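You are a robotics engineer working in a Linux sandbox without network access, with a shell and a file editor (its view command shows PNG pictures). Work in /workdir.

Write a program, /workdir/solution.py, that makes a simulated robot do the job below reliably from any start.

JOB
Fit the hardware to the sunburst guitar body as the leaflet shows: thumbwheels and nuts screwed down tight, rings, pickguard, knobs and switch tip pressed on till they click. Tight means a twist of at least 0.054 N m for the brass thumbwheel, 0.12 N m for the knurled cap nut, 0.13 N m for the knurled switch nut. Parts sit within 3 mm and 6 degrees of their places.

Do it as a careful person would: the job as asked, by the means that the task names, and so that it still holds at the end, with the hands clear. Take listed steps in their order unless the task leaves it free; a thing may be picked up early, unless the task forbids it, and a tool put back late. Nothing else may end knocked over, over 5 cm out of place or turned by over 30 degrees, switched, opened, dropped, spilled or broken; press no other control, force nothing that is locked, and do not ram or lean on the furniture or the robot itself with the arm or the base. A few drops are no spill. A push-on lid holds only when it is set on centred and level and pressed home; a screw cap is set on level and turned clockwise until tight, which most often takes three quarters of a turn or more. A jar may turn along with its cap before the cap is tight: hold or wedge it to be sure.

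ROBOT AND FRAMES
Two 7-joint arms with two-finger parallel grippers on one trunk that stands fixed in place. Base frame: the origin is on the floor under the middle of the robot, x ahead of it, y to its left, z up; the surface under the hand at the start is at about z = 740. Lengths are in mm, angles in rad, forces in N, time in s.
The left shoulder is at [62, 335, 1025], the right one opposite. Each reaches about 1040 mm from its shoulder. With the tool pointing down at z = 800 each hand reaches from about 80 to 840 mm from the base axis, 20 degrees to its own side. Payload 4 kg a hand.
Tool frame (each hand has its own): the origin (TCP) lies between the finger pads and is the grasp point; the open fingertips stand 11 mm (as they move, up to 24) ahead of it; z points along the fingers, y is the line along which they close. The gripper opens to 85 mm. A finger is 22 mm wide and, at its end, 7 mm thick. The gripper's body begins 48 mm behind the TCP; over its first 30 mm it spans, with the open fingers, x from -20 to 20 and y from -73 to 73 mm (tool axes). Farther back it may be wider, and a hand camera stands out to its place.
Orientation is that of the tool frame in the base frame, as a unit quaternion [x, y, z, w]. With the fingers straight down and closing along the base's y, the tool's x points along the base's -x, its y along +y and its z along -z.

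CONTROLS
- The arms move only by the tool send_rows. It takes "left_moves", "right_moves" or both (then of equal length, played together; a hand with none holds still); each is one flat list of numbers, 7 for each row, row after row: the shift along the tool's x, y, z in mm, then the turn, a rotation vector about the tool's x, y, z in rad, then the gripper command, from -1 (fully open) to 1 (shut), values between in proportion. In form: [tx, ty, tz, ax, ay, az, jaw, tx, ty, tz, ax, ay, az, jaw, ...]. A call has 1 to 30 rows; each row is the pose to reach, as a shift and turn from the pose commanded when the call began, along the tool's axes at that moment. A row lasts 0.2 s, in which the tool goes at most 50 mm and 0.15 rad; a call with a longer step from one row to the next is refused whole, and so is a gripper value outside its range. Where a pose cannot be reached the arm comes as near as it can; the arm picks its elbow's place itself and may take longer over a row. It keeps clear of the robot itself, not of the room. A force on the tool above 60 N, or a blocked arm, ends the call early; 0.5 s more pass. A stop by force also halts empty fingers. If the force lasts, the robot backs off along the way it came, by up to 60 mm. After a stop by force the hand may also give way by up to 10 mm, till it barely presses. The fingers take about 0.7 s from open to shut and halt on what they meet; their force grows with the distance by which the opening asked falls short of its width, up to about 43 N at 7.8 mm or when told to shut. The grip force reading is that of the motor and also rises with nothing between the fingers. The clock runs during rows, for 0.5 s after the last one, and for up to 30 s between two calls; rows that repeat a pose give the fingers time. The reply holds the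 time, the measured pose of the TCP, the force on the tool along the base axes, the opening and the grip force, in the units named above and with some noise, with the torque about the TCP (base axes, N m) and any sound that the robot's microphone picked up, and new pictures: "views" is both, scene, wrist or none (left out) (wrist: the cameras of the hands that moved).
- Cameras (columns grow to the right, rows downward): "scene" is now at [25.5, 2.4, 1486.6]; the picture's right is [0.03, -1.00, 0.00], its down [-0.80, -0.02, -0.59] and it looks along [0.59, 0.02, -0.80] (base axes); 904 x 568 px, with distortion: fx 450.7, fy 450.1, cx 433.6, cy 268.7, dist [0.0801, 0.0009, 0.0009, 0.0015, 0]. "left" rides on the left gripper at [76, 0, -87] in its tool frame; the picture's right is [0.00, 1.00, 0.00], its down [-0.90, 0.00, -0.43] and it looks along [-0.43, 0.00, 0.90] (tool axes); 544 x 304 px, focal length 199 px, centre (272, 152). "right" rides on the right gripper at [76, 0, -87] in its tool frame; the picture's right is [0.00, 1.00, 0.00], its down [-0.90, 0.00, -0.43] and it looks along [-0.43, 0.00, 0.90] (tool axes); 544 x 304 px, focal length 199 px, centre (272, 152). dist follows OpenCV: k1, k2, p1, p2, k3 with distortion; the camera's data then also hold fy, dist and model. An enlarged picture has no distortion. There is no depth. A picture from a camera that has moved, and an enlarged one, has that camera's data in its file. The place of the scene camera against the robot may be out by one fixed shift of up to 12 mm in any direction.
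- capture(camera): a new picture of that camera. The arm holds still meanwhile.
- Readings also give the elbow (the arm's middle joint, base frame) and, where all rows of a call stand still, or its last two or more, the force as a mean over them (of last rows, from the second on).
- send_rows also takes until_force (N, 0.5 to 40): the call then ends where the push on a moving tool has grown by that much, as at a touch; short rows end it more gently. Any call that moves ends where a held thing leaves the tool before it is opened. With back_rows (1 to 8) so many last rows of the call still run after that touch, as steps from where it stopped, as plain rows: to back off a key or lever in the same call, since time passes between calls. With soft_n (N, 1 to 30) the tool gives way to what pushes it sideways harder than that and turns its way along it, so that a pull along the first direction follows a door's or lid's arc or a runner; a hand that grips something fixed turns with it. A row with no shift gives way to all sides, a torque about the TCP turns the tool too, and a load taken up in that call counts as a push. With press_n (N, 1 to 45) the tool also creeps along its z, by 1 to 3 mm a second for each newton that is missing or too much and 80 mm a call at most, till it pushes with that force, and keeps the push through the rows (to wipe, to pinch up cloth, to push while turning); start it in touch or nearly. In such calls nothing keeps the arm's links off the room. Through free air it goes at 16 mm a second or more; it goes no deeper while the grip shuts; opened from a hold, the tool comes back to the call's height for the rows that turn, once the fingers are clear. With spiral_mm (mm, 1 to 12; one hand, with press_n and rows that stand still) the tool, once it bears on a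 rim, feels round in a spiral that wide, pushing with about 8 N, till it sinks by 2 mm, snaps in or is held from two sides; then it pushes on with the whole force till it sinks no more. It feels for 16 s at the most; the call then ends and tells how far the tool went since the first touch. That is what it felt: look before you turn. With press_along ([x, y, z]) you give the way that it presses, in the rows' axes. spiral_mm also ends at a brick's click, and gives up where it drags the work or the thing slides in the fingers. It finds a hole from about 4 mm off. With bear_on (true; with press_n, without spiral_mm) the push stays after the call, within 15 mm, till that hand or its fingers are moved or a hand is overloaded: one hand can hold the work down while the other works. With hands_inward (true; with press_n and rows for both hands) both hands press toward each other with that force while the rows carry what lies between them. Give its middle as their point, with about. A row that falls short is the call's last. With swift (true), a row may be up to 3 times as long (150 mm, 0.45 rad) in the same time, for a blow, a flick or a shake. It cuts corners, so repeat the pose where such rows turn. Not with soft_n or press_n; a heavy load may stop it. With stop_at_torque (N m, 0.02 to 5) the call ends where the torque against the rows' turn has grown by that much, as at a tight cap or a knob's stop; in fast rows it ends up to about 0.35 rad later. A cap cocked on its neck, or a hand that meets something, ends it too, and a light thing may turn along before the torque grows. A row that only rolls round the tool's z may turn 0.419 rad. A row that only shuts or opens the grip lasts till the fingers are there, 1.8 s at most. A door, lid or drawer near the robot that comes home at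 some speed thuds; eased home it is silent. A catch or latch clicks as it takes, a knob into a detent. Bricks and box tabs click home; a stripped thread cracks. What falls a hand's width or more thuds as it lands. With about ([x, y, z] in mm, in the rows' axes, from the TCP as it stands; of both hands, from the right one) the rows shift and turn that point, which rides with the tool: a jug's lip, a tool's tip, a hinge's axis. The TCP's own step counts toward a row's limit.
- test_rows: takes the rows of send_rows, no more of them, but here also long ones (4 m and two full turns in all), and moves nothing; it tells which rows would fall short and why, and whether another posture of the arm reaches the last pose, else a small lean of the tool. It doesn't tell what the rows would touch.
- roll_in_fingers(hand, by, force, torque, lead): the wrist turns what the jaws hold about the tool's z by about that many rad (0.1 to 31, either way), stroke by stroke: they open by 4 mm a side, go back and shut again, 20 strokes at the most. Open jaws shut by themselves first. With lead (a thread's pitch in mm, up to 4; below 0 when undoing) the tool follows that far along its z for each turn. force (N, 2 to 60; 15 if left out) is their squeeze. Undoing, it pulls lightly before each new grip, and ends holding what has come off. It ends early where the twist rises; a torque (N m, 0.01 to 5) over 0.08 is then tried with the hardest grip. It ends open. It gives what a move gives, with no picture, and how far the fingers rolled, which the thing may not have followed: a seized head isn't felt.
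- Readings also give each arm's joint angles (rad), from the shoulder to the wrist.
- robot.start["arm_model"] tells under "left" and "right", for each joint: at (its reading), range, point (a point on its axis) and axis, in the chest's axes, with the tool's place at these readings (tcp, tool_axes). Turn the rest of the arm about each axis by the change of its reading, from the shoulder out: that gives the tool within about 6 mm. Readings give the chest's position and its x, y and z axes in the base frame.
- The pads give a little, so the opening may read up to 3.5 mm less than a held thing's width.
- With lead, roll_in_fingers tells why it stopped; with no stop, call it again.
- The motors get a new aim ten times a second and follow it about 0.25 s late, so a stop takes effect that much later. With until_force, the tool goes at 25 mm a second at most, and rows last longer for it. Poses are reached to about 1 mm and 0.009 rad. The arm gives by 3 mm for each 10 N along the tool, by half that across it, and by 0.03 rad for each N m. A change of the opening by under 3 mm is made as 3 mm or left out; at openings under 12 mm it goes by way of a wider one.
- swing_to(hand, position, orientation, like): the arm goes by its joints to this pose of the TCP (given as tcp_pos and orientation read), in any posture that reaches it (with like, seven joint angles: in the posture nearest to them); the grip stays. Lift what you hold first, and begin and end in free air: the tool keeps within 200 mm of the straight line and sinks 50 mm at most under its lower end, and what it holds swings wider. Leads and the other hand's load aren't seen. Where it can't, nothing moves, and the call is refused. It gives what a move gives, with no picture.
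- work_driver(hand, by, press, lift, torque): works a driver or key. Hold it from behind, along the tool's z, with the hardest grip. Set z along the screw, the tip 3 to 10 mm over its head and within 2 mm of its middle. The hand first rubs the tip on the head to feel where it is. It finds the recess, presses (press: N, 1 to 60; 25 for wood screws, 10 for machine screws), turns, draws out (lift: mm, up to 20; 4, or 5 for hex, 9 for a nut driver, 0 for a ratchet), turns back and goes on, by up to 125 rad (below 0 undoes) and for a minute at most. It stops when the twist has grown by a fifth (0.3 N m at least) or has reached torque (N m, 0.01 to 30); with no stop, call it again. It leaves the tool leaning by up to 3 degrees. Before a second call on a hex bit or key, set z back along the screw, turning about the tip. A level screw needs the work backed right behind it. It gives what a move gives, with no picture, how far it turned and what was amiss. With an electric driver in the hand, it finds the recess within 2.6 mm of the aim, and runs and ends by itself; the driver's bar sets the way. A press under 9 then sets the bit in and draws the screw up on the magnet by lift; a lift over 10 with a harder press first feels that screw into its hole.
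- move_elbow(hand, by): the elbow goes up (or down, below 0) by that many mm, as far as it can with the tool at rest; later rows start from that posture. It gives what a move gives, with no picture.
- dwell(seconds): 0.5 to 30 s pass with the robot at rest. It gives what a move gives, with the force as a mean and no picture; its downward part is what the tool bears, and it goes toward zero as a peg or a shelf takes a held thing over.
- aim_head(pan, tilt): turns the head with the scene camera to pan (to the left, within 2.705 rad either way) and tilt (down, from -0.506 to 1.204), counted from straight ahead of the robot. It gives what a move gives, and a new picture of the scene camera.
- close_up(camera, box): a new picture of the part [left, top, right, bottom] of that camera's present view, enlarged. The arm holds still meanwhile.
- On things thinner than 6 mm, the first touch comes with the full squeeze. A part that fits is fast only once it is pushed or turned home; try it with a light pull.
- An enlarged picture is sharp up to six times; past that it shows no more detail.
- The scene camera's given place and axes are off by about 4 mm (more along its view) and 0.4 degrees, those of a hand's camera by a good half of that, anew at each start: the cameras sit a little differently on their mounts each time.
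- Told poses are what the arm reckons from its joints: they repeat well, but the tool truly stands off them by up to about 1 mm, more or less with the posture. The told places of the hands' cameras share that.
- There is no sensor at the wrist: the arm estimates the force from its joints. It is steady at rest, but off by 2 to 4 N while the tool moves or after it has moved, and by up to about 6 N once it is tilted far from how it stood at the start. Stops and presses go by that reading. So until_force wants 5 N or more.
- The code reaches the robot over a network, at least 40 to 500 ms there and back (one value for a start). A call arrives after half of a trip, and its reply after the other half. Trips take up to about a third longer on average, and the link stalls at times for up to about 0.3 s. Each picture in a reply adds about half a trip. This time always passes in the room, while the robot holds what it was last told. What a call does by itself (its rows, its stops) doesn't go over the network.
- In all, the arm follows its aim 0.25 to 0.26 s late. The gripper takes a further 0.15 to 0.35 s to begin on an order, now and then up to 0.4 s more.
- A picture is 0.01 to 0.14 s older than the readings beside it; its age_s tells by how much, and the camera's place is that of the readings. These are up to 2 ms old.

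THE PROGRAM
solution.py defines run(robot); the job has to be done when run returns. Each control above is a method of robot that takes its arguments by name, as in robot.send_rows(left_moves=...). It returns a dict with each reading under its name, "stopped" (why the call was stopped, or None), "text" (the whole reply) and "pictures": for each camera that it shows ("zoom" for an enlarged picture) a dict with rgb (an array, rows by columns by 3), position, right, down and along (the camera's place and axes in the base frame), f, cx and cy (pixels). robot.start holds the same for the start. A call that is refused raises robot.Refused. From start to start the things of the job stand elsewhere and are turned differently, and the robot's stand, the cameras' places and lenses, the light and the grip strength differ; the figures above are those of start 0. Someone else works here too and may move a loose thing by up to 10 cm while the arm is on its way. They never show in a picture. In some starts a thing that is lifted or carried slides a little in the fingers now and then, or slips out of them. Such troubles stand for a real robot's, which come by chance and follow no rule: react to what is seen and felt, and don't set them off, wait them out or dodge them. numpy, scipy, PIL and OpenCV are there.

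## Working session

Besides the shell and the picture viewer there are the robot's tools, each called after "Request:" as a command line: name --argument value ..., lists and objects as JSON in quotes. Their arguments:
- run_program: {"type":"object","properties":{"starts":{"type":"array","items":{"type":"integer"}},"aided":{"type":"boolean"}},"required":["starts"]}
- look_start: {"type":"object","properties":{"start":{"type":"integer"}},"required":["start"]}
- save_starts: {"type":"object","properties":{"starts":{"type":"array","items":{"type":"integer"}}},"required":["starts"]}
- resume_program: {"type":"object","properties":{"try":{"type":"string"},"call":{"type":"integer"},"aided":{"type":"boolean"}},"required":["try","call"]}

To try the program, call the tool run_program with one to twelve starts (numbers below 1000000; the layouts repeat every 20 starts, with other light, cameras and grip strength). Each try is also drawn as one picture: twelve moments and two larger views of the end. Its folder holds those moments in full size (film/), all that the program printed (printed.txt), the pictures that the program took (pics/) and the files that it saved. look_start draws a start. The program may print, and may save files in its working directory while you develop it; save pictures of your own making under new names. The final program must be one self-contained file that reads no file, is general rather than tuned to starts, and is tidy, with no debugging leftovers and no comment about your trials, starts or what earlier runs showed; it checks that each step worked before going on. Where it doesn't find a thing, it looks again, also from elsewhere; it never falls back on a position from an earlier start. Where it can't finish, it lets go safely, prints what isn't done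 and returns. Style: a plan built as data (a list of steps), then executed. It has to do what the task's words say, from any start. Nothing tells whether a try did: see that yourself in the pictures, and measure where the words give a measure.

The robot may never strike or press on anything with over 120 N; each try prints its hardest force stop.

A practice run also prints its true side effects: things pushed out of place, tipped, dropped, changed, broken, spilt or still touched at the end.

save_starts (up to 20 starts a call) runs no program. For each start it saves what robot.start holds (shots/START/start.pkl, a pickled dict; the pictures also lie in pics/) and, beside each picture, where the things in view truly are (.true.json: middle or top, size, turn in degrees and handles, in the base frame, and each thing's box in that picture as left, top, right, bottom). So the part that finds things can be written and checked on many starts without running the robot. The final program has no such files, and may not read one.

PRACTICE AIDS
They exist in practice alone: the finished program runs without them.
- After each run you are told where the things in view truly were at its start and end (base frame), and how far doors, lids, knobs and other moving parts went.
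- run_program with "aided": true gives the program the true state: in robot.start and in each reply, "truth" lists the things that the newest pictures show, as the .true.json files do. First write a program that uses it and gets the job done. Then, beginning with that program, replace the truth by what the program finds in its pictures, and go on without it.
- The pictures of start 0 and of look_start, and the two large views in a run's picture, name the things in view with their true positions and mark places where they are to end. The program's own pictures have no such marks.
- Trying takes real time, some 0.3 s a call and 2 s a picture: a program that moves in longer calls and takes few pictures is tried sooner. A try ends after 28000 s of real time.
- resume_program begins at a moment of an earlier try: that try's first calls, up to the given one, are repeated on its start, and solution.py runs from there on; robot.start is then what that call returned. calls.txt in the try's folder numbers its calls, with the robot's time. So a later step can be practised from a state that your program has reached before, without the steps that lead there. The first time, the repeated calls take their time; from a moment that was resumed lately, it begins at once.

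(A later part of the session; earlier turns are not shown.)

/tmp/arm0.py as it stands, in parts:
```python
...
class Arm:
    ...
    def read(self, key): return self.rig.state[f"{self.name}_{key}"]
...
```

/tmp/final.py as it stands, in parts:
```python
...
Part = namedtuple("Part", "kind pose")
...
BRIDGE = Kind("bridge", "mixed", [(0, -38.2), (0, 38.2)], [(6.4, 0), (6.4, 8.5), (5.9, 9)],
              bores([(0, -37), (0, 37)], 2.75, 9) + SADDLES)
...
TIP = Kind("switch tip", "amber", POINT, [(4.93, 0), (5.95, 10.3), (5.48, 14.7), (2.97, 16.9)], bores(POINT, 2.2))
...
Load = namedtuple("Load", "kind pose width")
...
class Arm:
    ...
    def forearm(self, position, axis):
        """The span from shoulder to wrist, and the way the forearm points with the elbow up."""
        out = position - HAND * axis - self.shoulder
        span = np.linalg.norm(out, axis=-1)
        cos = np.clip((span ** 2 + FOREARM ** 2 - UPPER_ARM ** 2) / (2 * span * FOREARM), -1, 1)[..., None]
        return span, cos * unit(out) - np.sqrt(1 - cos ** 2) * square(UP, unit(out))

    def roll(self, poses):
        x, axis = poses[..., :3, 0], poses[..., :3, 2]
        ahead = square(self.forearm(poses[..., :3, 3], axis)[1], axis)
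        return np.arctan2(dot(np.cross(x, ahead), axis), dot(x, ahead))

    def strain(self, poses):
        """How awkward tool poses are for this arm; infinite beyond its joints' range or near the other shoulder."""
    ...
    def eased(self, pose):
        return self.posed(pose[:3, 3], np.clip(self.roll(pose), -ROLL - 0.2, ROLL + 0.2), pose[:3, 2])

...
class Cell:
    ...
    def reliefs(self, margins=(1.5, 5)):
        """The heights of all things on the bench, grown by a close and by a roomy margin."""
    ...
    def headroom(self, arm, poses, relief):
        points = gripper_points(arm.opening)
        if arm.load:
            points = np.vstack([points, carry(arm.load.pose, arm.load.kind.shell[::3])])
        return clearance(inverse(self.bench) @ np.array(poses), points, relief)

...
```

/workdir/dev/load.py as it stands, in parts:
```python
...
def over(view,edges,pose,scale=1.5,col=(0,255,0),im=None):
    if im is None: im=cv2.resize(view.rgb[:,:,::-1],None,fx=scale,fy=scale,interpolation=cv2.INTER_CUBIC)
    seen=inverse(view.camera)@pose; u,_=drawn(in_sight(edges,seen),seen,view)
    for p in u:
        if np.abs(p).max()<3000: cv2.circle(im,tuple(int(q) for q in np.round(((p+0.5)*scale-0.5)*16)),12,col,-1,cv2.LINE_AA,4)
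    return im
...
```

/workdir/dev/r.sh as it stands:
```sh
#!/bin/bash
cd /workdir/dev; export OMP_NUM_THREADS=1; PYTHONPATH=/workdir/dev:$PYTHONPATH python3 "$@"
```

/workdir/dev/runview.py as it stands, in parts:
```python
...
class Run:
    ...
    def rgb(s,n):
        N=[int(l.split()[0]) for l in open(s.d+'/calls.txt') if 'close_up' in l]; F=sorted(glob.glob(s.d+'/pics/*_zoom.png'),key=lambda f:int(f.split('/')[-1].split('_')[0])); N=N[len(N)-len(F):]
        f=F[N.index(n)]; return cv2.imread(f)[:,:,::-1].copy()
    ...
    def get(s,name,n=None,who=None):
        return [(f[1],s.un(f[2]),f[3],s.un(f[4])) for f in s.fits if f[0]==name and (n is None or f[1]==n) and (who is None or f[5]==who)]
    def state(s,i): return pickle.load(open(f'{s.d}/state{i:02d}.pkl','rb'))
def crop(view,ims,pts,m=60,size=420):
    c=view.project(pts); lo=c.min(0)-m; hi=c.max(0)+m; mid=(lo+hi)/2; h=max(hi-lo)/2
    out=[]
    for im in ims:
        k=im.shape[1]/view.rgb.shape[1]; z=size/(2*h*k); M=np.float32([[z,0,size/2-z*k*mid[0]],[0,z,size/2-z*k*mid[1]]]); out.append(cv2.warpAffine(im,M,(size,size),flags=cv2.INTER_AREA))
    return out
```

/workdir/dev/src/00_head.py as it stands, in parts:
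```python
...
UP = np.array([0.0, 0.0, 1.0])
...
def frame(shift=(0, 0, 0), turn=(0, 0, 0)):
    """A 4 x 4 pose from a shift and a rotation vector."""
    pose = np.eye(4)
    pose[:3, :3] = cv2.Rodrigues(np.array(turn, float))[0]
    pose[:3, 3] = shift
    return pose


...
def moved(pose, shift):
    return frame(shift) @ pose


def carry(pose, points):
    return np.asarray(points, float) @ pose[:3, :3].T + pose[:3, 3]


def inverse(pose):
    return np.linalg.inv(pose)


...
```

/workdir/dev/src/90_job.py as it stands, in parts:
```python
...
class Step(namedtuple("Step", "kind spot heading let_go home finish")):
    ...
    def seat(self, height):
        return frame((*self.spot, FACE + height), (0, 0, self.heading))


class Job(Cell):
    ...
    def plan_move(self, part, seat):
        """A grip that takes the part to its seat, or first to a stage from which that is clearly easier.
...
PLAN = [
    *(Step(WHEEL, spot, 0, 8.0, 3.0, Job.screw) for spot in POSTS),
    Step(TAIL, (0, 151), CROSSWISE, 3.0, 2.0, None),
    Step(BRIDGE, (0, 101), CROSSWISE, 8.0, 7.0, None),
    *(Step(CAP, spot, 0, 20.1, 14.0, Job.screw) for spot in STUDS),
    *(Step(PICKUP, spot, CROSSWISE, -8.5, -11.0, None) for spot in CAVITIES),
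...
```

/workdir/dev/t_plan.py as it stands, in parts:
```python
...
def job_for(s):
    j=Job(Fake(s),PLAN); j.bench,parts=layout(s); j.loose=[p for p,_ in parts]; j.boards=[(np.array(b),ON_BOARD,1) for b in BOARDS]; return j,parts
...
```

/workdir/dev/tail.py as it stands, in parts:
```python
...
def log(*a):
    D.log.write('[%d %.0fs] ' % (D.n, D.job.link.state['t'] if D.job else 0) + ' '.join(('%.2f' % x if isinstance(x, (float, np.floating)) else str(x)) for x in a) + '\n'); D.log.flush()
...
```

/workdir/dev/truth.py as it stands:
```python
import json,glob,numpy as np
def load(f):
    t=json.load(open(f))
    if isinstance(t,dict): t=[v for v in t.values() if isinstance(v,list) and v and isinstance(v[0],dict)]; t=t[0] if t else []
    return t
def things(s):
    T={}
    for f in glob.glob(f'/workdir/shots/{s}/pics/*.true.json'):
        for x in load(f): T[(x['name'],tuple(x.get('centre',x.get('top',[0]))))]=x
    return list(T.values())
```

```bash
cd /workdir/runs; head -8 026_start31/log.txt | cut -c1-240; awk '/STEP switch tip/{on=1} on' 026_start31/log.txt | head -70 | cut -c1-190
```

```text
[6 9s]    find_body shift [ 5.62  8.02 -3.24] turn [ 0.1 -0.3  2.9] sup 0.79
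[6 9s]    spot_parts pickg[124 369] picku[  4 303] picku[  7 506] picku[-82 374] picku[-151  492] tailp[ 134 -363] bridg[   9 -447] washe[   6 -274] gold [-153 -272] gold [-186  -95] black[ -65 -463] thumb[ -54 -320] thumb[ -54 -265] nut[  
[12 32s]    calibrate mount [ 1.33  0.07 -1.49] [-3. -2. -1.] body [452.85   0.37 740.  ] 0.0 sup 0.69 4s
[20 56s]    calibrate mount [ 0.95 -2.2   0.52] [2. 5. 5.] body [451.89   0.52 740.  ] 0.6 sup 0.68 2s
[20 56s] STEP thumbwheel (-37, 101) real 96
[22 63s] !! TROUBLE swing_to was refused: it found no way there; nothing moved
[32 77s]    locate thumbwheel [ 399.2 -319.8  753.7] t1 off [ 1. -0. -2.] sup 0.82 1s
[32 77s]    plan direct right cost 0.04 w 18/4 tips [ 0.  -0.  -2.8] pitch 0 pick tilt 1 1s
[749 1786s] STEP switch tip (85.8, -115) real 2850
[756 1796s]    locate switch tip [ 596.1 -268.2  752.9] t85 off [ 5. -2. -3.] sup 0.52 7s
[760 1807s]    locate switch tip [ 595.8 -268.4  752.8] t88 off [ 2. -1. -3.] sup 0.50 7s
[760 1807s]    plan RELAY [-119.  -168.6    9.3] t34 right cost 4.40 w 12/4 tips [ 0.  -3.5  9.5] pitch 80 pick tilt 8 8s
[763 1822s]    pick shift [-0.01 -0.49 -0.09] turn [ 0. -0.  0.] sup 0.52
[770 1837s]    refit_held d [-0.16  0.21 -0.46] turn [-3.9 -0.2  0. ] sup 0.60 0s
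[779 1855s]    locate switch tip [ 332.2 -166.6  748.3] t84 off [-5. 10. -2.] sup 0.52 2s
[783 1864s]    locate switch tip [ 332.1 -166.6  747.3] t84 off [-3.  5. -3.] sup 0.45 5s
[783 1864s]    plan direct right cost 2.74 w 12/4 tips [-0.   0.5  2.4] pitch 78 pick tilt 6 13s
[786 1885s]    pick shift [-0.37  0.57  0.32] turn [-0.1  0.   0. ] sup 0.65
[793 1900s] !! TROUBLE no room for the right hand
[796 1907s]    refit_held d [-0.05  0.09 -0.  ] turn [-0.  0. -0.] sup 0.66 0s
[798 1912s]     r until6 [ 330.1 -162.4  771.5] F [-0.2, 1.8, 3.7] w 11.10 el 1348 ['stop 13 : the force on the tool changed by as much as was as']
[807 1930s]    follow_body shift [-0.05 -0.04  0.1 ] turn [-0.  0. -0.] sup 0.75
[811 1936s]    locate switch tip [ 332.6 -166.9  747.8] t85 off [ 1. -0. -0.] sup 0.62 2s
[815 1945s]    locate switch tip [ 332.3 -167.   747.7] t84 off [ 0. -0. -0.] sup 0.53 3s
[815 1945s]    plan direct left cost 2.92 w 12/4 tips [-0.  -2.   2.8] pitch 65 pick tilt 21 8s
[820 1968s]    pick shift [0.77 0.53 0.26] turn [ 0.1  0.  -0. ] sup 0.64
[830 1990s]    sight_seat shift [ 2.45  2.36 -1.  ] turn [0. 0. 0.] sup 0.15
[830 1990s] !! TROUBLE the seat of the switch tip is not to be seen
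[834 1998s]    refit_held d [ 0.14 -0.01 -0.  ] turn [ 0. -0.  0.] sup 0.57 0s
[836 2004s]     l until6 [ 323.6 -159.5  773.2] F [0.4, -1.5, -1.4] w 10.70 el 1298 ['stop 13 : the force on the tool changed by as much as was as']
[843 2019s]    follow_body shift [ 0.04 -0.16  0.17] turn [0. 0. 0.] sup 0.74
[847 2024s]    locate switch tip [ 331.1 -168.2  747.8] t84 off [-1. -1. -0.] sup 0.56 2s
[851 2033s]    locate switch tip [ 331.1 -168.1  747.7] t85 off [-1. -1. -0.] sup 0.55 3s
[851 2033s]    plan direct left cost 2.75 w 12/2 tips [-0.  -1.3  2.5] pitch 65 pick tilt 22 7s
[855 2052s]    pick shift [ 1.2   0.61 -0.22] turn [ 0.1  0.  -0. ] sup 0.66
[865 2072s]    sight_seat shift [ 0.61  2.13 -1.11] turn [0. 0. 0.] sup 0.15
[865 2072s] !! TROUBLE the seat of the switch tip is not to be seen
[869 2081s]    refit_held d [ 0.25  0.14 -0.  ] turn [-0.   0.1 -0. ] sup 0.53 0s
[879 2106s]    follow_body shift [ 0.09 -0.01 -0.07] turn [ 0.  0. -0.] sup 0.75
[883 2111s]    locate switch tip [ 329.9 -169.6  747.7] t86 off [-1. -1. -0.] sup 0.52 2s
[887 2120s]    locate switch tip [ 330.  -169.6  747.9] t87 off [-0. -1. -0.] sup 0.48 4s
[887 2120s]    plan direct right cost 4.04 w 12/4 tips [-0.  -0.2  2.5] pitch 78 pick tilt 9 9s
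[890 2140s]    pick shift [-0.12  0.53 -0.03] turn [ 0.1 -0.   0. ] sup 0.56
[897 2156s] !! TROUBLE no room for the right hand
[900 2162s]    refit_held d [-0.23 -0.56  0.  ] turn [ 0.  -0.1 -0. ] sup 0.52 0s
[902 2167s]     r until6 [ 327.7 -164.2  773. ] F [1.1, 1.3, 3.3] w 11.10 el 1371 ['stop 12 : the force on the tool changed by as much as was as']
[910 2183s]    follow_body shift [-0.18  0.18  0.28] turn [-0.  0. -0.] sup 0.75
[914 2188s]    locate switch tip [ 329.8 -170.7  747.6] t85 off [-0. -1. -0.] sup 0.61 2s
[918 2197s]    locate switch tip [ 329.6 -170.6  747.6] t84 off [-0. -0. -0.] sup 0.60 4s
[918 2197s]    plan direct left cost 2.68 w 12/4 tips [-0.  -2.   2.8] pitch 65 pick tilt 21 9s
[922 2221s]    pick shift [0.78 0.01 0.14] turn [0. 0. 0.] sup 0.66
[932 2242s]    sight_seat shift [ 1.24  6.33 -1.07] turn [-0. -0. -0.] sup 0.16
[932 2242s] !! TROUBLE the seat of the switch tip is not to be seen
[936 2250s]    refit_held d [ 0.02 -0.29 -0.  ] turn [-0.   0.1  0. ] sup 0.64 0s
[938 2256s]     l until6 [ 321.3 -162.3  772.4] F [2.7, -2.5, 0.6] w 11.10 el 1325 ['stop 12 : the force on the tool changed by as much as was as']
[945 2271s]    follow_body shift [ 0.12 -0.22  0.08] turn [0.  0.  0.1] sup 0.74
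[949 2276s]    locate switch tip [ 328.1 -171.1  748.2] t89 off [-2. -0. -0.] sup 0.51 2s
[953 2285s]    locate switch tip [ 327.7 -171.   747.4] t86 off [-1. -0. -1.] sup 0.44 3s
[953 2285s]    plan direct right cost 3.26 w 12/4 tips [-0.   0.3  5. ] pitch 78 pick tilt 8 11s
[956 2303s]    pick shift [-0.06  0.97  0.2 ] turn [ 0.1  0.1 -0. ] sup 0.60
[963 2319s] !! TROUBLE no room for the right hand
[965 2322s]     r  [ 484.7 -182.3  919.7] F [-0.3, 1.4, 1.9] w 0.00 el 1192 ['heard: thud', 'stop 4 : the held thing left the tool; the commanded pose is']
[965 2322s] !! TROUBLE the switch tip slipped from the fingers
[974 2339s]    follow_body shift [-0.11  0.34 -0.15] turn [-0.  0. -0.] sup 0.70
[977 2344s]    spot_parts tip[  11 -111] 1s
[981 2352s]    locate switch tip [ 468.5 -103.3  778.5] t86 off [ 2. -1. -3.] sup 0.49 7s
[985 2366s]    locate switch tip [ 468.4 -103.6  778.4] t83 off [ 1. -0. -3.] sup 0.46 14s
[985 2366s] !! TROUBLE no way to take hold of the switch tip
[992 2408s]    follow_body shift [-0.06 -0.   -0.03] turn [ 0.  0. -0.] sup 0.72
[996 2413s]    locate switch tip [ 469.  -103.5  778.9] t83 off [1. 0. 0.] sup 0.50 7s
[1000 2426s]    locate switch tip [ 468.7 -103.9  778.3] t87 off [ 0. -0. -1.] sup 0.48 14s
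[1000 2426s] !! TROUBLE no way to take hold of the switch tip
[1008 2471s]    follow_body shift [-0.2  -0.23  0.23] turn [0. 0. 0.] sup 0.76
[1012 2476s]    locate switch tip [ 468.7 -104.   779.1] t86 off [-0.  0. -0.] sup 0.57 9s
[1016 2492s]    locate switch tip [ 468.5 -103.8  778.2] t84 off [-0.  0. -1.] sup 0.51 17s
[1016 2492s] !! TROUBLE no way to take hold of the switch tip
[1023 2533s]    follow_body shift [ 0.67 -0.01  0.3 ] turn [-0.  0.  0.] sup 0.76
[1027 2538s]    locate switch tip [ 468.6 -103.7  778.4] t80 off [0. 0. 0.] sup 0.48 9s
```

```bash
cd /workdir/runs; for f in 0{19,22,23,25,26}*/log.txt; do l=$(awk '/STEP switch tip/{on=1} on' $f | grep -m1 "locate switch tip" | cut -c1-110); [ -n "$l" ] && echo "$f $l"; done; grep -m1 spot_parts 026_start31/log.txt | grep -o "tip.*"; cat ../dev/runview.py; cat ../dev/t_plan.py
```

```text
019_start1/log.txt [776 2008s]    locate switch tip [ 449.4 -466.1  746.9] t87 off [ 2. -6. -9.] sup 0.43 7s
019_start19/log.txt [797 1925s]    locate switch tip [ 597.6 -351.6  752.9] t85 off [ 2. -0. -3.] sup 0.68 3s
019_start3/log.txt [874 2123s]    locate switch tip [ 347.4 -404.7  752.3] t86 off [ 3. -1. -4.] sup 0.64 4s
019_start5/log.txt [839 2367s]    locate switch tip [ 384.8 -432.4  739.7] t0 off [ 1. -2. -0.] sup 0.81 2s
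022_start0/log.txt [764 1740s]    locate switch tip [ 738.6 -293.   740. ] t0 off [ 1.  0. -0.] sup 0.46 2s
022_start10/log.txt [781 1794s]    locate switch tip [ 504.2 -348.5  752.3] t81 off [ 2. -1. -3.] sup 0.49 1s
022_start9/log.txt [841 1946s]    locate switch tip [ 557.6 -374.8  753.3] t85 off [-0. -2. -2.] sup 0.67 2s
023_start15/log.txt [278 677s]    locate switch tip [ 475.1 -486.6  740. ] t0 off [ 1. -1.  0.] sup 0.79 1s
023_start16/log.txt [380 820s]    locate switch tip [ 381.3 -535.3  740.5] t0 off [ 2. -1.  1.] sup 0.77 1s
023_start18/log.txt [192 387s]    locate switch tip [ 769.  -284.2  740. ] t0 off [ 1.  0. -0.] sup 0.53 2s
023_start8/log.txt [198 424s]    locate switch tip [ 695.2 -411.9  752.6] t83 off [ 3. -2. -3.] sup 0.52 3s
025_start11/log.txt [255 554s]    locate switch tip [ 597.3 -269.5  753.1] t85 off [ 4. -3. -3.] sup 0.58 10s
025_start16/log.txt [236 548s]    locate switch tip [ 380.9 -535.4  740.1] t0 off [ 1. -1.  0.] sup 0.56 5s
025_start8/log.txt [304 662s]    locate switch tip [ 696.1 -413.2  752.5] t86 off [ 3. -4. -3.] sup 0.51 2s
026_start21/log.txt [904 2014s]    locate switch tip [ 459.5 -460.7  752.5] t86 off [ 3. -3. -3.] sup 0.56 2s
026_start22/log.txt [749 1726s]    locate switch tip [ 736.1 -267.4  740.1] t0 off [-1.  0.  0.] sup 0.69 4s
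026_start23/log.txt [747 1862s]    locate switch tip [ 347.4 -404.7  752.3] t86 off [ 1.  0. -3.] sup 0.68 2s
026_start24/log.txt [838 2118s]    locate switch tip [ 815.4 -464.7  738.7] t0 off [ 0. -0. -1.] sup 0.79 2s
026_start25/log.txt [757 1923s]    locate switch tip [ 385.1 -431.4  740. ] t0 off [ 0. -0. -0.] sup 0.78 3s
026_start26/log.txt [738 1834s]    locate switch tip [ 744.6 -406.3  740.5] t0 off [ 0. -0.  1.] sup 0.73 6s
026_start28/log.txt [748 1889s]    locate switch tip [ 695.8 -413.   752.8] t86 off [ 2. -4. -3.] sup 0.47 3s
026_start31/log.txt [756 1796s]    locate switch tip [ 596.1 -268.2  752.9] t85 off [ 5. -2. -3.] sup 0.52 7s
026_start33/log.txt [746 1860s]    locate switch tip [ 433.7 -568.1  739.9] t0 off [ 1. -1. -0.] sup 0.77 2s
026_start35/log.txt [759 1856s]    locate switch tip [ 475.7 -486.2  739.8] t0 off [ 1. -2. -0.] sup 0.72 3s
tip[ 145 -261] 11s
from load import *
import json
KIND={k.name:k for k in PLAINEST_FIRST}
class Run:
    def __init__(s,name):
        s.d=sorted(glob.glob(f'/workdir/runs/*{name}'))[-1]; s.fits,s.truth=pickle.load(open(s.d+'/fits.pkl','rb'))
    def rgb(s,n):
        N=[int(l.split()[0]) for l in open(s.d+'/calls.txt') if 'close_up' in l]; F=sorted(glob.glob(s.d+'/pics/*_zoom.png'),key=lambda f:int(f.split('/')[-1].split('_')[0])); N=N[len(N)-len(F):]
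        f=F[N.index(n)]; return cv2.imread(f)[:,:,::-1].copy()
    def view(s,v):
        V=View.__new__(View); V.__dict__.update(v); V.rgb=s.rgb(v['n']); V.smooth=cv2.GaussianBlur(20*np.sqrt(V.rgb.astype(np.float32)+8),(0,0),0.8); return V
    def un(s,x):
        if isinstance(x,dict) and 'told' in x: return s.view(x)
        if isinstance(x,str): return KIND.get(x,x)
        if isinstance(x,list): return [s.un(y) for y in x]
        return x
    def get(s,name,n=None,who=None):
        return [(f[1],s.un(f[2]),f[3],s.un(f[4])) for f in s.fits if f[0]==name and (n is None or f[1]==n) and (who is None or f[5]==who)]
    def state(s,i): return pickle.load(open(f'{s.d}/state{i:02d}.pkl','rb'))
def crop(view,ims,pts,m=60,size=420):
    c=view.project(pts); lo=c.min(0)-m; hi=c.max(0)+m; mid=(lo+hi)/2; h=max(hi-lo)/2
    out=[]
    for im in ims:
        k=im.shape[1]/view.rgb.shape[1]; z=size/(2*h*k); M=np.float32([[z,0,size/2-z*k*mid[0]],[0,z,size/2-z*k*mid[1]]]); out.append(cv2.warpAffine(im,M,(size,size),flags=cv2.INTER_AREA))
    return out
from load import *
from truth import things
import time
KN={'chrome pickup':PICKUP,'saddle bridge':BRIDGE,'tailpiece bar':TAIL,'switch washer':WASHER,'pickup ring':RING,'black pickguard':GUARD,'brass thumbwheel':WHEEL,'knurled cap nut':CAP,'gold volume knob':GOLD,'black tone knob':BLACK,'knurled switch nut':NUT,'amber switch tip':TIP}
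class Fake:
    def __init__(s,n): s.start=pickle.load(open(f'/workdir/shots/{n}/start.pkl','rb'))
def layout(s):
    T=things(s); w=[t for t in T if t['name']=='switch washer'][0]; body=frame(np.array(w['centre'])-[7,-275,16]); parts=[]
    for t in T:
        k=KN.get(t['name'])
        if not k: continue
        c=carry(inverse(body),t['centre']); tilt=t.get('tilt',0)
        p=frame((c[0],c[1],0),(0,0,np.radians(t['yaw']+(90 if k is GUARD else 0))))
        p[2,3]=max(0,c[2]-k.height/2); p[2,3]=min([0,3,8,15.3,p[2,3]+1.1],key=lambda f:abs(f-p[2,3]))
        parts.append((Part(k,p),tilt))
    return body,parts
def job_for(s):
    j=Job(Fake(s),PLAN); j.bench,parts=layout(s); j.loose=[p for p,_ in parts]; j.boards=[(np.array(b),ON_BOARD,1) for b in BOARDS]; return j,parts
tl=lambda p: np.degrees(tilt_of(p @ POINT_DOWN))
def trial(j,part,step):
    out=[]
    for _ in range(3):
        try: g,d=j.plan_move(part,step.seat(step.let_go))
        except Trouble: return out+['FAIL'],9
        out.append('%s c%.2f w%.0f p%.0f pitch%.0f tilt%.0f z%.1f'%(g.arm.name[0],g.cost,g.width,g.play,tl(g.grasp),tl(g.pick),carry(g.grasp,(0,0,fingertips(g.width)))[2]))
        if d is None: return out,g.cost+len(out)-1
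        part=Part(part.kind,d)
    return out+['LOOP'],9
if __name__=='__main__':
  for s in map(int,sys.argv[1].split(',')):
    j,parts=job_for(s); t0=time.time()
    for step in PLAN:
        c=[(p,t) for p,t in parts if p.kind is step.kind and any(p is q for q in j.loose)]
        if c:
            part,tilt=c[0]; j.loose=[q for q in j.loose if q is not part]
            out,cost=trial(j,part,step)
            if cost>0.75: print(s,step.kind.name,part.pose[:3,3].round(),'tilt',tilt,out)
        j.fitted.append(Part(step.kind,step.seat(step.home)))
    print(s,'done %.0fs'%(time.time()-t0),flush=True)
```

```bash
cd /workdir/dev; cat > v1.py <<'EOF'
from runview import *
R=Run('026_start31')
ims=[]
for n,a,k,r in R.get('search',who='sight_seat'):
    if n in (830,865):
        for v in a[1]:
            im=over(v,a[0].astype(float),np.array(a[2][0]),1.0); ims.append(im); print(n,v.camera[:3,3],v.camera[:3,2])
cv2.imwrite('/tmp/a.png',np.vstack([np.hstack(ims[:2]),np.hstack(ims[2:4])]))
EOF
./r.sh v1.py
```

```text
Traceback (most recent call last):
  File "/workdir/dev/v1.py", line 4, in <module>
    for n,a,k,r in R.get('search',who='sight_seat'):
                   ~~~~~^^^^^^^^^^^^^^^^^^^^^^^^^^^
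  File "/workdir/dev/runview.py", line 18, in get
    return [(f[1],s.un(f[2]),f[3],s.un(f[4])) for f in s.fits if f[0]==name and (n is None or f[1]==n) and (who is None or f[5]==who)]
                  ~~~~^^^^^^
  File "/workdir/dev/runview.py", line 15, in un
    if isinstance(x,list): return [s.un(y) for y in x]
                                   ~~~~^^^
  File "/workdir/dev/runview.py", line 15, in un
    if isinstance(x,list): return [s.un(y) for y in x]
                                   ~~~~^^^
  File "/workdir/dev/runview.py", line 13, in un
    if isinstance(x,dict) and 'told' in x: return s.view(x)
                                                  ~~~~~~^^^
  File "/workdir/dev/runview.py", line 11, in view
    V=View.__new__(View); V.__dict__.update(v); V.rgb=s.rgb(v['n']); V.smooth=cv2.GaussianBlur(20*np.sqrt(V.rgb.astype(np.float32)+8),(0,0),0.8); return V
                                                      ~~~~~^^^^^^^^
  File "/workdir/dev/runview.py", line 9, in rgb
    f=F[N.index(n)]; return cv2.imread(f)[:,:,::-1].copy()
        ~~~~~~~^^^
ValueError: 42 is not in list
```

View /tmp/a.png

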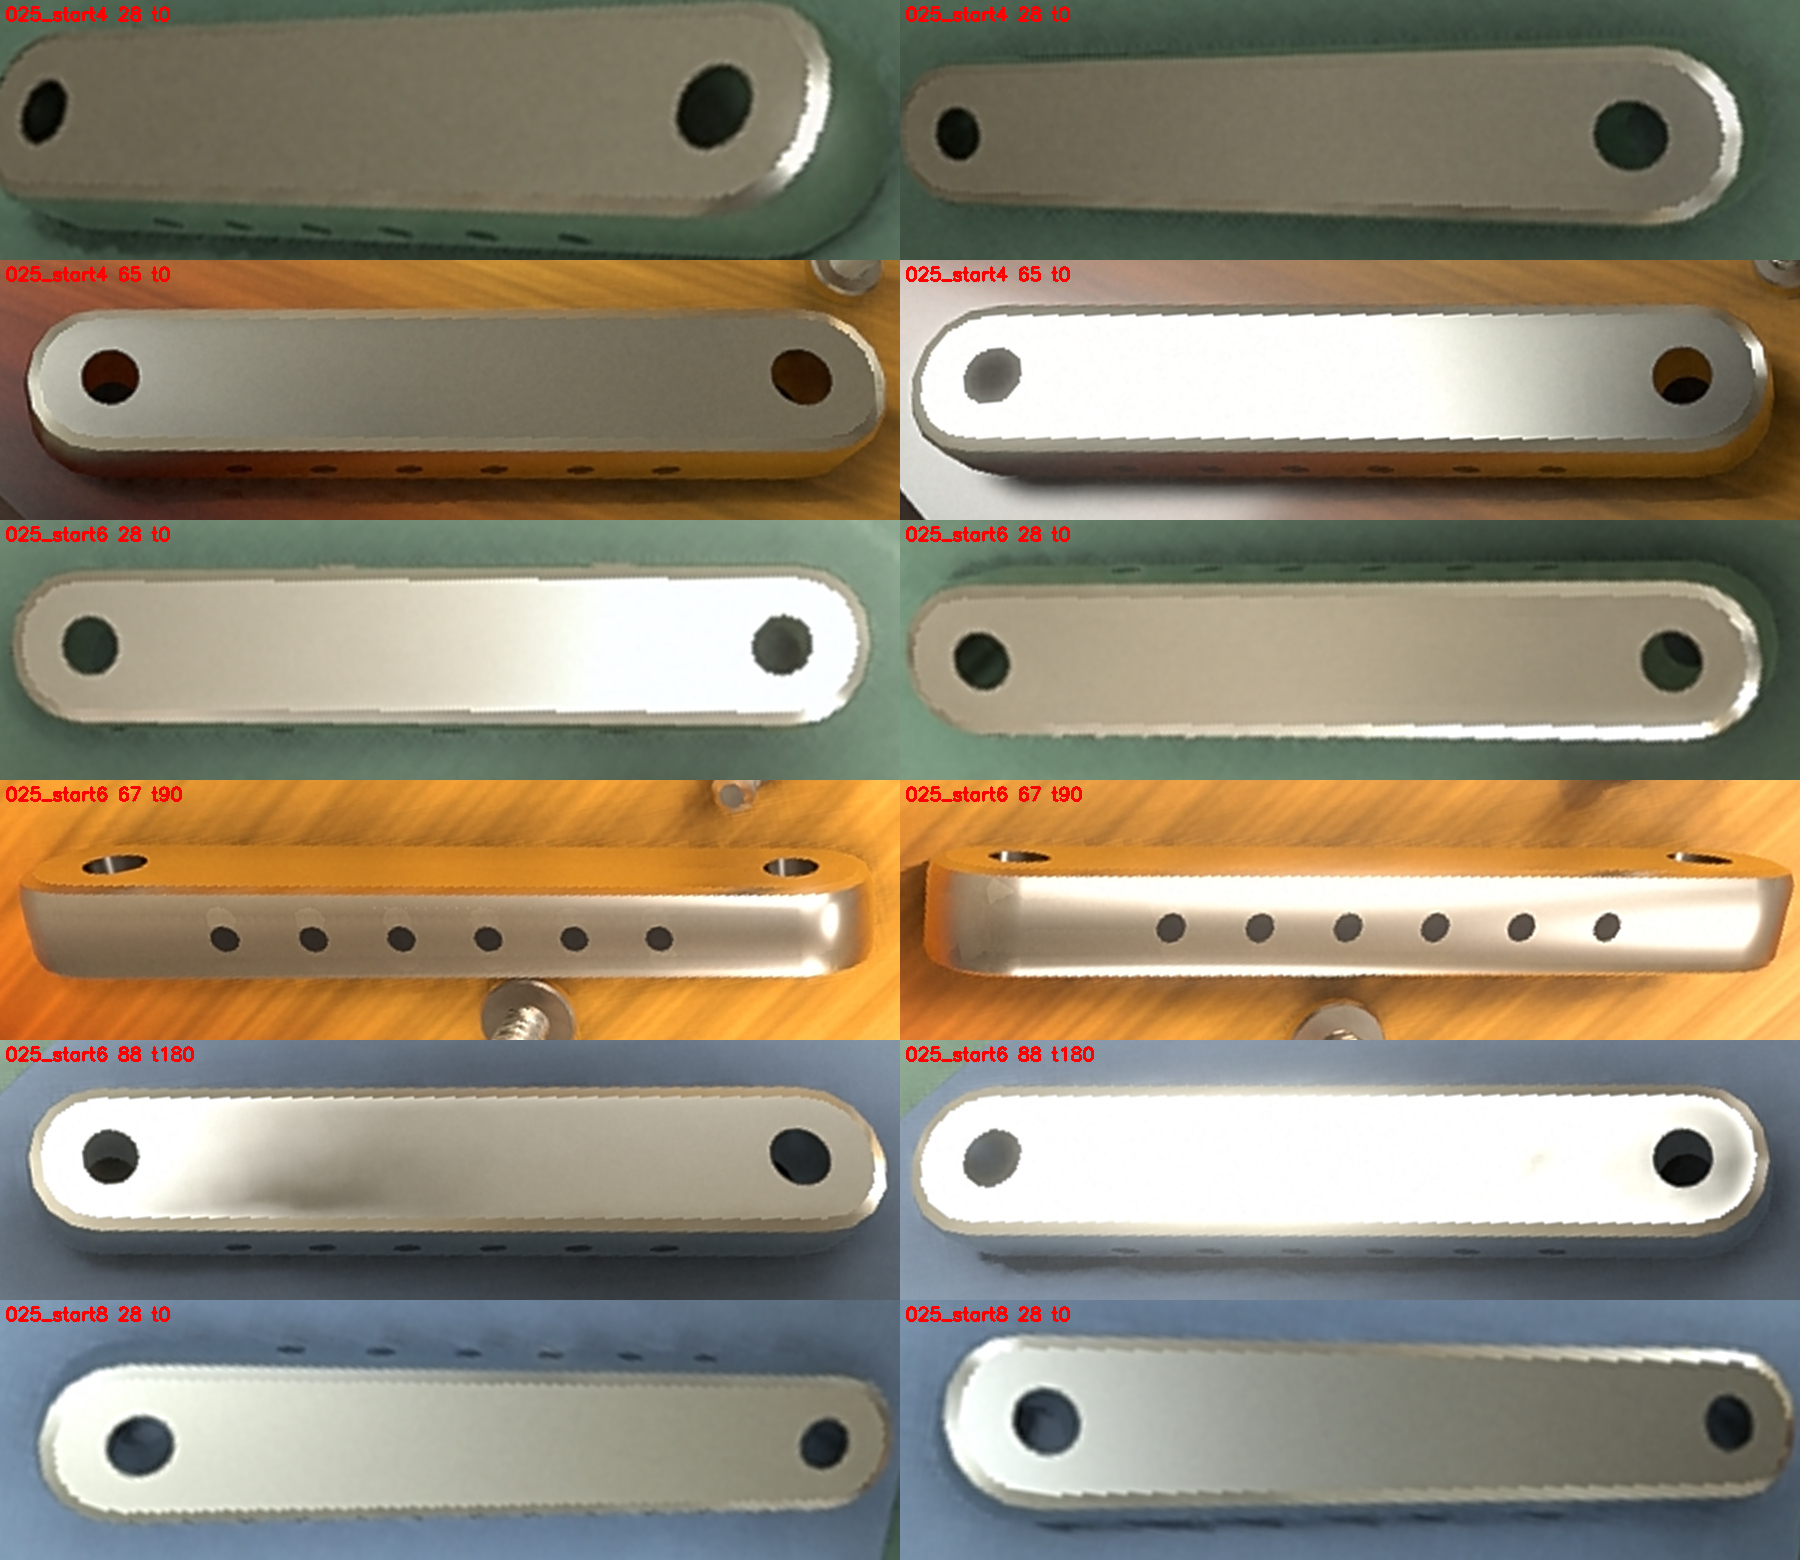

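```bash
cd /workdir/dev; python3 - <<'EOF'
p='runview.py'; s=open(p).read()
s=s.replace("        f=F[N.index(n)];","        n-=sum(int(l[1:].split()[0])<n for l in open(s.d+'/log.txt') if 'was refused' in l)\n        f=F[N.index(n)];")
open(p,'w').write(s)
EOF
rm /tmp/a.png; sed -i "s/R.get('search',who='sight_seat')/R.get('search',830)+R.get('search',865)/" v1.py; ./r.sh v1.py
```

```text
830 [ 518.24   -1.11 1063.07] [-0.16 -0.62 -0.77]
830 [ 602.68  -26.06 1062.64] [-0.16 -0.61 -0.78]
865 [ 517.87   -4.23 1061.62] [-0.17 -0.61 -0.77]
865 [ 601.49  -26.64 1062.5 ] [-0.16 -0.61 -0.77]
```

View /tmp/a.png

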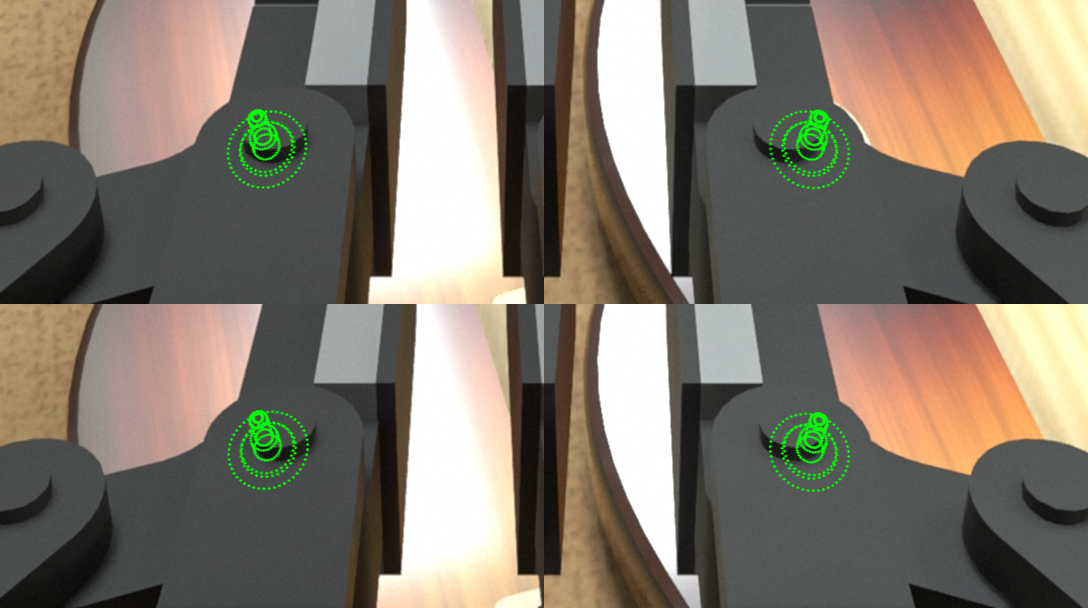

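```bash
cd /workdir/dev; cat > v2.py <<'EOF'
from t_plan import *
from runview import Run
R=Run('026_start31'); st=R.state(16)
j,parts=job_for(11); j.bench=st['bench']; j.body=st['body']; j.loose=[]; j.fitted=[Part(s.kind,s.seat(s.home)) for s in PLAN[:16]]
step=PLAN[16]
for n in (760,783,815):
    pose=[f[4][0] for f in R.fits if f[0]=='locate' and f[1]==n][0]; part=Part(TIP,inverse(j.bench)@np.array(pose))
    g,d=j.plan_move(part,step.seat(step.let_go)); arm=g.arm
    print(n,'axis',part.pose[:3,2],arm.name,g.cost,d is None)
    tool=j.bench@g.goal@g.grasp; print(' tool',tool[:3,3],tool[:3,2],'x',tool[:3,0],'roll',arm.roll(tool),arm.forearm(tool[:3,3],tool[:3,2]))
    arm.opening=0; arm.load=Load(TIP,inverse(g.grasp),g.width); rel=j.reliefs()
    for rise in (10,25,45,70,100,140):
        stops=[arm.eased(moved(tool @ frame((-15, y * (38 + TIP.width / 2), -30)), rise * UP)) for y in (-1, 1)]
        print('  ',rise,j.headroom(arm,stops,rel[0]),j.headroom(arm,stops,rel[1]),[s[:3,2] for s in stops],arm.strain(np.array(stops)))
    arm.load=None
EOF
./r.sh v2.py
```

```text
760 axis [0.71 0.71 0.03] right 4.711938188278667 False
 tool [ 335.43 -172.41  775.23] [-0.37  0.64 -0.67] x [ 0.33 -0.58 -0.74] roll -0.1936791982044775 (np.float64(390.75874662974826), array([ 0.2 , -0.02, -0.98]))
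   10 [23.41 44.7 ] [12.85 44.7 ] [array([-0.37,  0.64, -0.67]), array([-0.37,  0.64, -0.67])] [0.8 0.8]
   25 [38.41 59.7 ] [27.85 59.7 ] [array([-0.37,  0.64, -0.67]), array([-0.37,  0.64, -0.67])] [0.8 0.8]
   45 [58.41 79.7 ] [47.85 79.7 ] [array([-0.37,  0.64, -0.67]), array([-0.37,  0.64, -0.67])] [0.8 0.8]
   70 [ 83.41 104.7 ] [ 72.85 104.7 ] [array([-0.37,  0.64, -0.67]), array([-0.37,  0.64, -0.67])] [0.8 0.8]
   100 [113.41 134.7 ] [102.85 134.7 ] [array([-0.37,  0.64, -0.67]), array([-0.37,  0.64, -0.67])] [0.8 0.8]
   140 [153.41 174.7 ] [142.85 174.7 ] [array([-0.37,  0.64, -0.67]), array([-0.37,  0.64, -0.67])] [0.81 0.8 ]
783 axis [-0.5   0.86  0.11] left 5.267141486198167 False
 tool [ 320.24 -169.07  770.06] [ 0.72  0.   -0.69] x [-0.69 -0.   -0.72] roll -0.6873075047568146 (np.float64(507.1184253395978), array([ 0.04, -0.49, -0.87]))
   10 [43.94  3.41] [43.11  1.94] [array([ 0.72,  0.  , -0.69]), array([ 0.72,  0.  , -0.69])] [ inf 0.74]
   25 [58.94 18.41] [58.11 16.94] [array([ 0.72,  0.  , -0.69]), array([ 0.72,  0.  , -0.69])] [ inf 0.74]
   45 [78.94 38.41] [78.11 36.94] [array([ 0.72,  0.  , -0.69]), array([ 0.72,  0.  , -0.69])] [ inf 0.73]
   70 [103.94  63.41] [103.11  61.94] [array([ 0.72,  0.  , -0.69]), array([ 0.72,  0.  , -0.69])] [ inf 0.73]
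   100 [133.94  93.41] [133.11  91.94] [array([ 0.72,  0.  , -0.69]), array([ 0.72,  0.  , -0.69])] [ inf 0.73]
   140 [173.94 133.41] [173.11 131.94] [array([ 0.72,  0.  , -0.69]), array([ 0.72,  0.  , -0.69])] [ inf 0.73]
815 axis [-0.49  0.87  0.1 ] left 3.0266726693919734 True
 tool [ 516.85 -126.52  816.45] [ 0.78  0.45 -0.42] x [0.37 0.21 0.91] roll 2.2904775296390687 (np.float64(643.2488897739717), array([ 0.25, -0.71, -0.65]))
   10 [20.32 20.32] [20.32 20.32] [array([ 0.78,  0.45, -0.42]), array([ 0.78,  0.45, -0.42])] [1.21 1.21]
   25 [35.32 35.32] [35.32 35.32] [array([ 0.78,  0.45, -0.42]), array([ 0.78,  0.45, -0.42])] [1.21 1.2 ]
   45 [55.32 55.32] [55.32 55.32] [array([ 0.78,  0.45, -0.42]), array([ 0.78,  0.45, -0.42])] [1.21 1.2 ]
   70 [80.32 80.32] [80.32 80.32] [array([ 0.78,  0.45, -0.42]), array([ 0.78,  0.45, -0.42])] [1.2 1.2]
   100 [110.32 110.32] [110.32 110.32] [array([ 0.78,  0.45, -0.42]), array([ 0.78,  0.45, -0.42])] [1.2 1.2]
   140 [150.32 150.32] [150.32 150.32] [array([ 0.78,  0.45, -0.42]), array([ 0.78,  0.45, -0.42])] [1.2 1.2]
```

```bash
cd /workdir/runs; awk '/STEP bridge/{on=1} on' 026_start32/log.txt | grep -v "spot_parts pickg" | head -90 | cut -c1-175
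```

```text
[192 523s] STEP bridge (0, 101) real 882
[199 533s]    locate bridge [ 711.  -478.2  740.2] t0 off [ 3. -3.  0.] sup 0.68 4s
[199 533s]    plan direct right cost 0.21 w 13/4 tips [ 0.  -0.   1.8] pitch 0 pick tilt 0 3s
[202 540s]    pick shift [ 0.12 -0.06 -0.  ] turn [0.  0.  0.1] sup 0.72
[207 550s]     r  [ 710.5 -478.3  815.6] F [1.6, 1.6, 1.4] w 0.00 el 1225 ['stop 7 : the held thing left the tool; the commanded pose is']
[207 550s] !! TROUBLE the bridge slipped from the fingers
[215 564s]    follow_body shift [ 0.87  0.17 -0.01] turn [0.  0.  0.2] sup 0.73
[219 570s]    locate bridge [ 690.9 -482.4  740.1] t0 off [-20.  -4.  -0.] sup 0.24 1s
[223 577s]    locate bridge [ 692.3 -482.4  752.8] t180 off [-19.  -4.  -1.] sup 0.22 11s
[226 588s]    spot_parts bridg[ 177 -384] 2s
[230 597s]    locate bridge [ 689.5 -482.5  742.2] t25 off [6. 1. 2.] sup 0.33 3s
[234 605s]    locate bridge [ 694.3 -482.5  747.2] t94 off [4. 1. 0.] sup 0.42 19s
[234 605s]    plan RELAY [ -48.  -199.4   10.3] t42 right cost 3.19 w 13/4 tips [-1.9  0.   6.6] pitch 90 pick tilt 2 30s
[237 639s]    pick shift [-0.15 -0.83 -0.46] turn [ 0.   0.1 -0.2] sup 0.67
[240 646s] !! TROUBLE the fingers did not close on the bridge
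[248 660s]    follow_body shift [-0.08 -0.51 -0.14] turn [-0.  0. -0.] sup 0.75
[252 666s]    locate bridge [ 686.9 -480.1  747.8] t0 off [-1.  2.  8.] sup 0.28 2s
[256 674s]    locate bridge [ 693.1 -482.4  747.2] t89 off [-1. -1.  0.] sup 0.41 14s
[259 691s]    spot_parts bridg[-178 -120] 2s
[263 700s]    locate bridge [ 331.4 -218.3  740. ] t0 off [ 6.  2. -0.] sup 0.08 2s
[267 708s]    locate bridge [ 331.8 -220.3  740. ] t0 off [ 7. -0. -0.] sup 0.10 16s
[270 727s]    spot_parts bridg[  2 313] 2s
[274 741s]    locate bridge [509.7 212.  748. ] t22 off [ 6.  1. -0.] sup 0.30 3s
[278 749s]    locate bridge [505.2 209.8 755.4] t114 off [ 2.  0. -2.] sup 0.33 25s
[281 772s]    spot_parts bridg[-27 286] 5s
[285 785s]    locate bridge [476.8 190.  743.4] t19 off [ 3.  5. -5.] sup 0.38 5s
[289 794s]    locate bridge [479.2 193.2 742.8] t0 off [ 3.  4. -5.] sup 0.28 21s
[293 822s]    spot_parts bridg[-109  307] 2s
[297 834s]    locate bridge [401.9 201.5 739.9] t0 off [ 8. -5. -8.] sup 0.19 2s
[301 843s]    locate bridge [405.4 200.3 755.1] t94 off [ 6. -9.  0.] sup 0.25 20s
[306 872s]    spot_parts bridg[ 182 -383] 2s
[310 885s]    locate bridge [ 686.9 -483.2  740. ] t0 off [ 1. -1.  0.] sup 0.18 3s
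[314 894s]    locate bridge [ 692.5 -481.8  746.3] t84 off [0. 0. 0.] sup 0.49 16s
[314 894s]    plan RELAY [ -48.  -199.4   10.3] t42 right cost 3.29 w 13/4 tips [-1.9 20.   6.6] pitch 90 pick tilt 6 26s
[318 933s]    pick shift [ 0.42 -1.31 -0.18] turn [-0.   0.  -0.1] sup 0.64
[321 940s] !! TROUBLE the fingers did not close on the bridge
[329 953s]    follow_body shift [-0.16  0.4   0.08] turn [-0.  0.  0.] sup 0.74
[333 959s]    locate bridge [ 684.2 -479.9  747.9] t0 off [-2.  2.  7.] sup 0.29 3s
[337 968s]    locate bridge [ 691.4 -482.5  751.3] t89 off [-0. -1.  4.] sup 0.40 23s
[340 991s]    spot_parts bridg[ 151 -151] 2s
[344 1001s]    locate bridge [ 635.9 -249.9  743. ] t0 off [-18.  -0.  -0.] sup 0.10 10s
[349 1016s]    locate bridge [ 658.2 -262.5  739.7] t0 off [  4. -13.  -3.] sup 0.11 84s
[353 1052s]    spot_parts bridg[  2 313] 2s
[357 1063s]    locate bridge [508.4 211.8 748.1] t0 off [ 4. -1.  0.] sup 0.30 2s
[361 1071s]    locate bridge [505.8 211.1 751.6] t87 off [ 4.  3. -3.] sup 0.34 29s
[364 1096s]    spot_parts bridg[-27 286] 2s
[368 1111s]    locate bridge [481.6 190.2 747.1] t8 off [ 7.  3. -1.] sup 0.32 3s
[372 1120s]    locate bridge [486.2 193.7 754.6] t94 off [ 3.  2. -1.] sup 0.35 24s
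[372 1120s]    plan RELAY [ -55.5 -196.4   10.3] t42 right cost 4.82 w 13/4 tips [-3.9 20.   6.6] pitch 90 pick tilt 21 155s
[376 1159s]    pick shift [-0.    0.38 -0.31] turn [ 0.   0.  -0.1] sup 0.40
[379 1165s] !! TROUBLE the fingers did not close on the bridge
[387 1181s]    follow_body shift [ 0.11 -0.51 -0.13] turn [-0. -0. -0.] sup 0.68
[391 1186s]    locate bridge [481.3 189.  749. ] t18 off [1. 1. 0.] sup 0.39 6s
[395 1194s]    locate bridge [486.6 194.  752.7] t75 off [ 0. -0. -1.] sup 0.33 27s
[398 1219s]    spot_parts bridg[-46 495] 6s
[402 1228s]    locate bridge [454.3 408.3 740.1] t0 off [-1. 13.  0.] sup 0.22 2s
[406 1236s]    locate bridge [460.  411.  761.2] t180 off [ 4. 16.  8.] sup 0.25 27s
[409 1258s]    spot_parts bridg[ 179 -383] 2s
[413 1271s]    locate bridge [ 688.7 -481.6  742.1] t33 off [2. 0. 1.] sup 0.27 2s
[417 1280s]    locate bridge [ 691.2 -482.1  746.6] t92 off [ 1. -0. -0.] sup 0.49 24s
[417 1280s]    plan RELAY [ -48.  -199.4   10.3] t42 right cost 3.42 w 13/4 tips [ -1.9 -20.    6.6] pitch 90 pick tilt 3 51s
[420 1313s]    pick shift [ 0.1  -2.07 -0.23] turn [ 0.1 -0.1 -0.2] sup 0.64
[423 1320s] !! TROUBLE the fingers did not close on the bridge
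[431 1333s]    follow_body shift [-0.12  0.27  0.02] turn [0. 0. 0.] sup 0.74
[435 1340s]    locate bridge [ 682.6 -481.   740.1] t0 off [-2.  1.  0.] sup 0.29 5s
[439 1348s]    locate bridge [ 690.3 -481.9  747. ] t90 off [ 0. -0.  0.] sup 0.44 20s
[442 1369s]    spot_parts bridg[ 151 -151] 3s
[446 1379s]    locate bridge [ 659.4 -265.6  743.1] t0 off [  5. -16.   0.] sup 0.10 4s
[451 1391s]    locate bridge [ 658.4 -261.9  739.6] t0 off [  4. -12.  -3.] sup 0.10 52s
[454 1424s]    spot_parts bridg[  2 313] 2s
[458 1437s]    locate bridge [513.4 213.1 739.9] t0 off [ 9. -0. -8.] sup 0.26 1s
[462 1444s]    locate bridge [504.2 208.7 753.8] t79 off [ 0. -0.  0.] sup 0.31 14s
[465 1461s]    spot_parts bridg[-27 286] 2s
[469 1472s]    locate bridge [481.9 189.7 747.8] t6 off [ 7.  3. -0.] sup 0.38 2s
[473 1480s]    locate bridge [479.1 193.2 742.7] t0 off [ 0.  5. -5.] sup 0.30 22s
[476 1506s]    spot_parts bridg[-109  307] 2s
[480 1517s]    locate bridge [400.  198.4 743. ] t0 off [ 6. -9. -5.] sup 0.20 2s
[484 1525s]    locate bridge [405.1 200.5 753. ] t93 off [ 5. -9. -2.] sup 0.26 17s
[489 1552s]    spot_parts bridg[ 179 -383] 3s
[493 1566s]    locate bridge [ 680.8 -481.8  740. ] t0 off [-2. -0.  0.] sup 0.20 3s
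[497 1574s]    locate bridge [ 690.  -481.7  746.6] t89 off [1. 0. 0.] sup 0.48 15s
[497 1574s]    plan RELAY [ -49.5 -199.4   10.3] t42 right cost 3.57 w 13/4 tips [-1.9  0.   6.6] pitch 90 pick tilt 1 26s
[501 1613s]    pick shift [ 0.69 -2.2   0.21] turn [ 0.2 -0.   0. ] sup 0.78
[508 1628s]    refit_held d [0.04 0.05 1.9 ] turn [-0.3 -0.  -0.4] sup 0.65 0s
[517 1644s]    locate bridge [ 455.9 -285.3  740. ] t0 off [ 2. 15. -3.] sup 0.40 3s
[521 1653s]    locate bridge [ 456.  -285.5  739.4] t0 off [ 1.  7. -4.] sup 0.38 21s
[521 1653s]    plan direct right cost 0.95 w 5/4 tips [  0.  -10.    9.2] pitch 0 pick tilt 0 2s
[524 1679s]    pick shift [-0.12  0.31 -0.01] turn [-0.   0.   0.1] sup 0.48
[526 1684s]     r until8 [ 445.5 -285.5  780.4] F [0.6, -1.5, 2.4] w 13.90 el 1367 ['stop 12 : the force on the tool changed by as much as was as']
[526 1684s] !! TROUBLE the fingers met something over the bridge
```

```bash
cd /workdir/dev; cat > v3.py <<'EOF'
from runview import *
R=Run('026_start32')
rows=[]
for n in (234,314,417):
    n,a,k,r=R.get('locate',n)[0]; pose=np.array(r[0]); print(n,pose[:3,:3],pose[:3,3])
    row=[]
    for v in a[1][1:4:2]:
        row+=crop(v,[cv2.resize(v.rgb[:,:,::-1],None,fx=2,fy=2,interpolation=cv2.INTER_CUBIC),over(v,BRIDGE.edges,pose,2)],carry(pose,BRIDGE.shell),5,440)
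    rows.append(np.hstack(row))
cv2.imwrite('/tmp/a.png',np.vstack(rows[:2]))
EOF
rm -f /tmp/a.png; ./r.sh v3.py; grep -E "^ *(23[89]|240|32[01]|42[23]|50[2-5]) " ../runs/026_start32/calls.txt | cut -c1-300
```

```text
234 [[-0.06  0.04 -1.  ]
 [-0.    1.    0.04]
 [ 1.    0.01 -0.06]] [ 694.32 -482.5   747.22]
314 [[ 0.11  0.05 -0.99]
 [-0.    1.    0.05]
 [ 0.99 -0.    0.11]] [ 692.54 -481.82  746.32]
417 [[ 0.04 -0.05 -1.  ]
 [ 0.   -1.    0.05]
 [-1.   -0.01 -0.04]] [ 691.18 -482.12  746.61]
238 641.0 s send_rows
239 644.3 s send_rows
240 645.7 s send_rows
320 938.1 s send_rows
321 939.5 s send_rows
422 1318.3 s send_rows
423 1319.7 s send_rows
502 1614.9 s send_rows
503 1618.2 s send_rows
504 1619.6 s send_rows
505 1621.8 s send_rows
```

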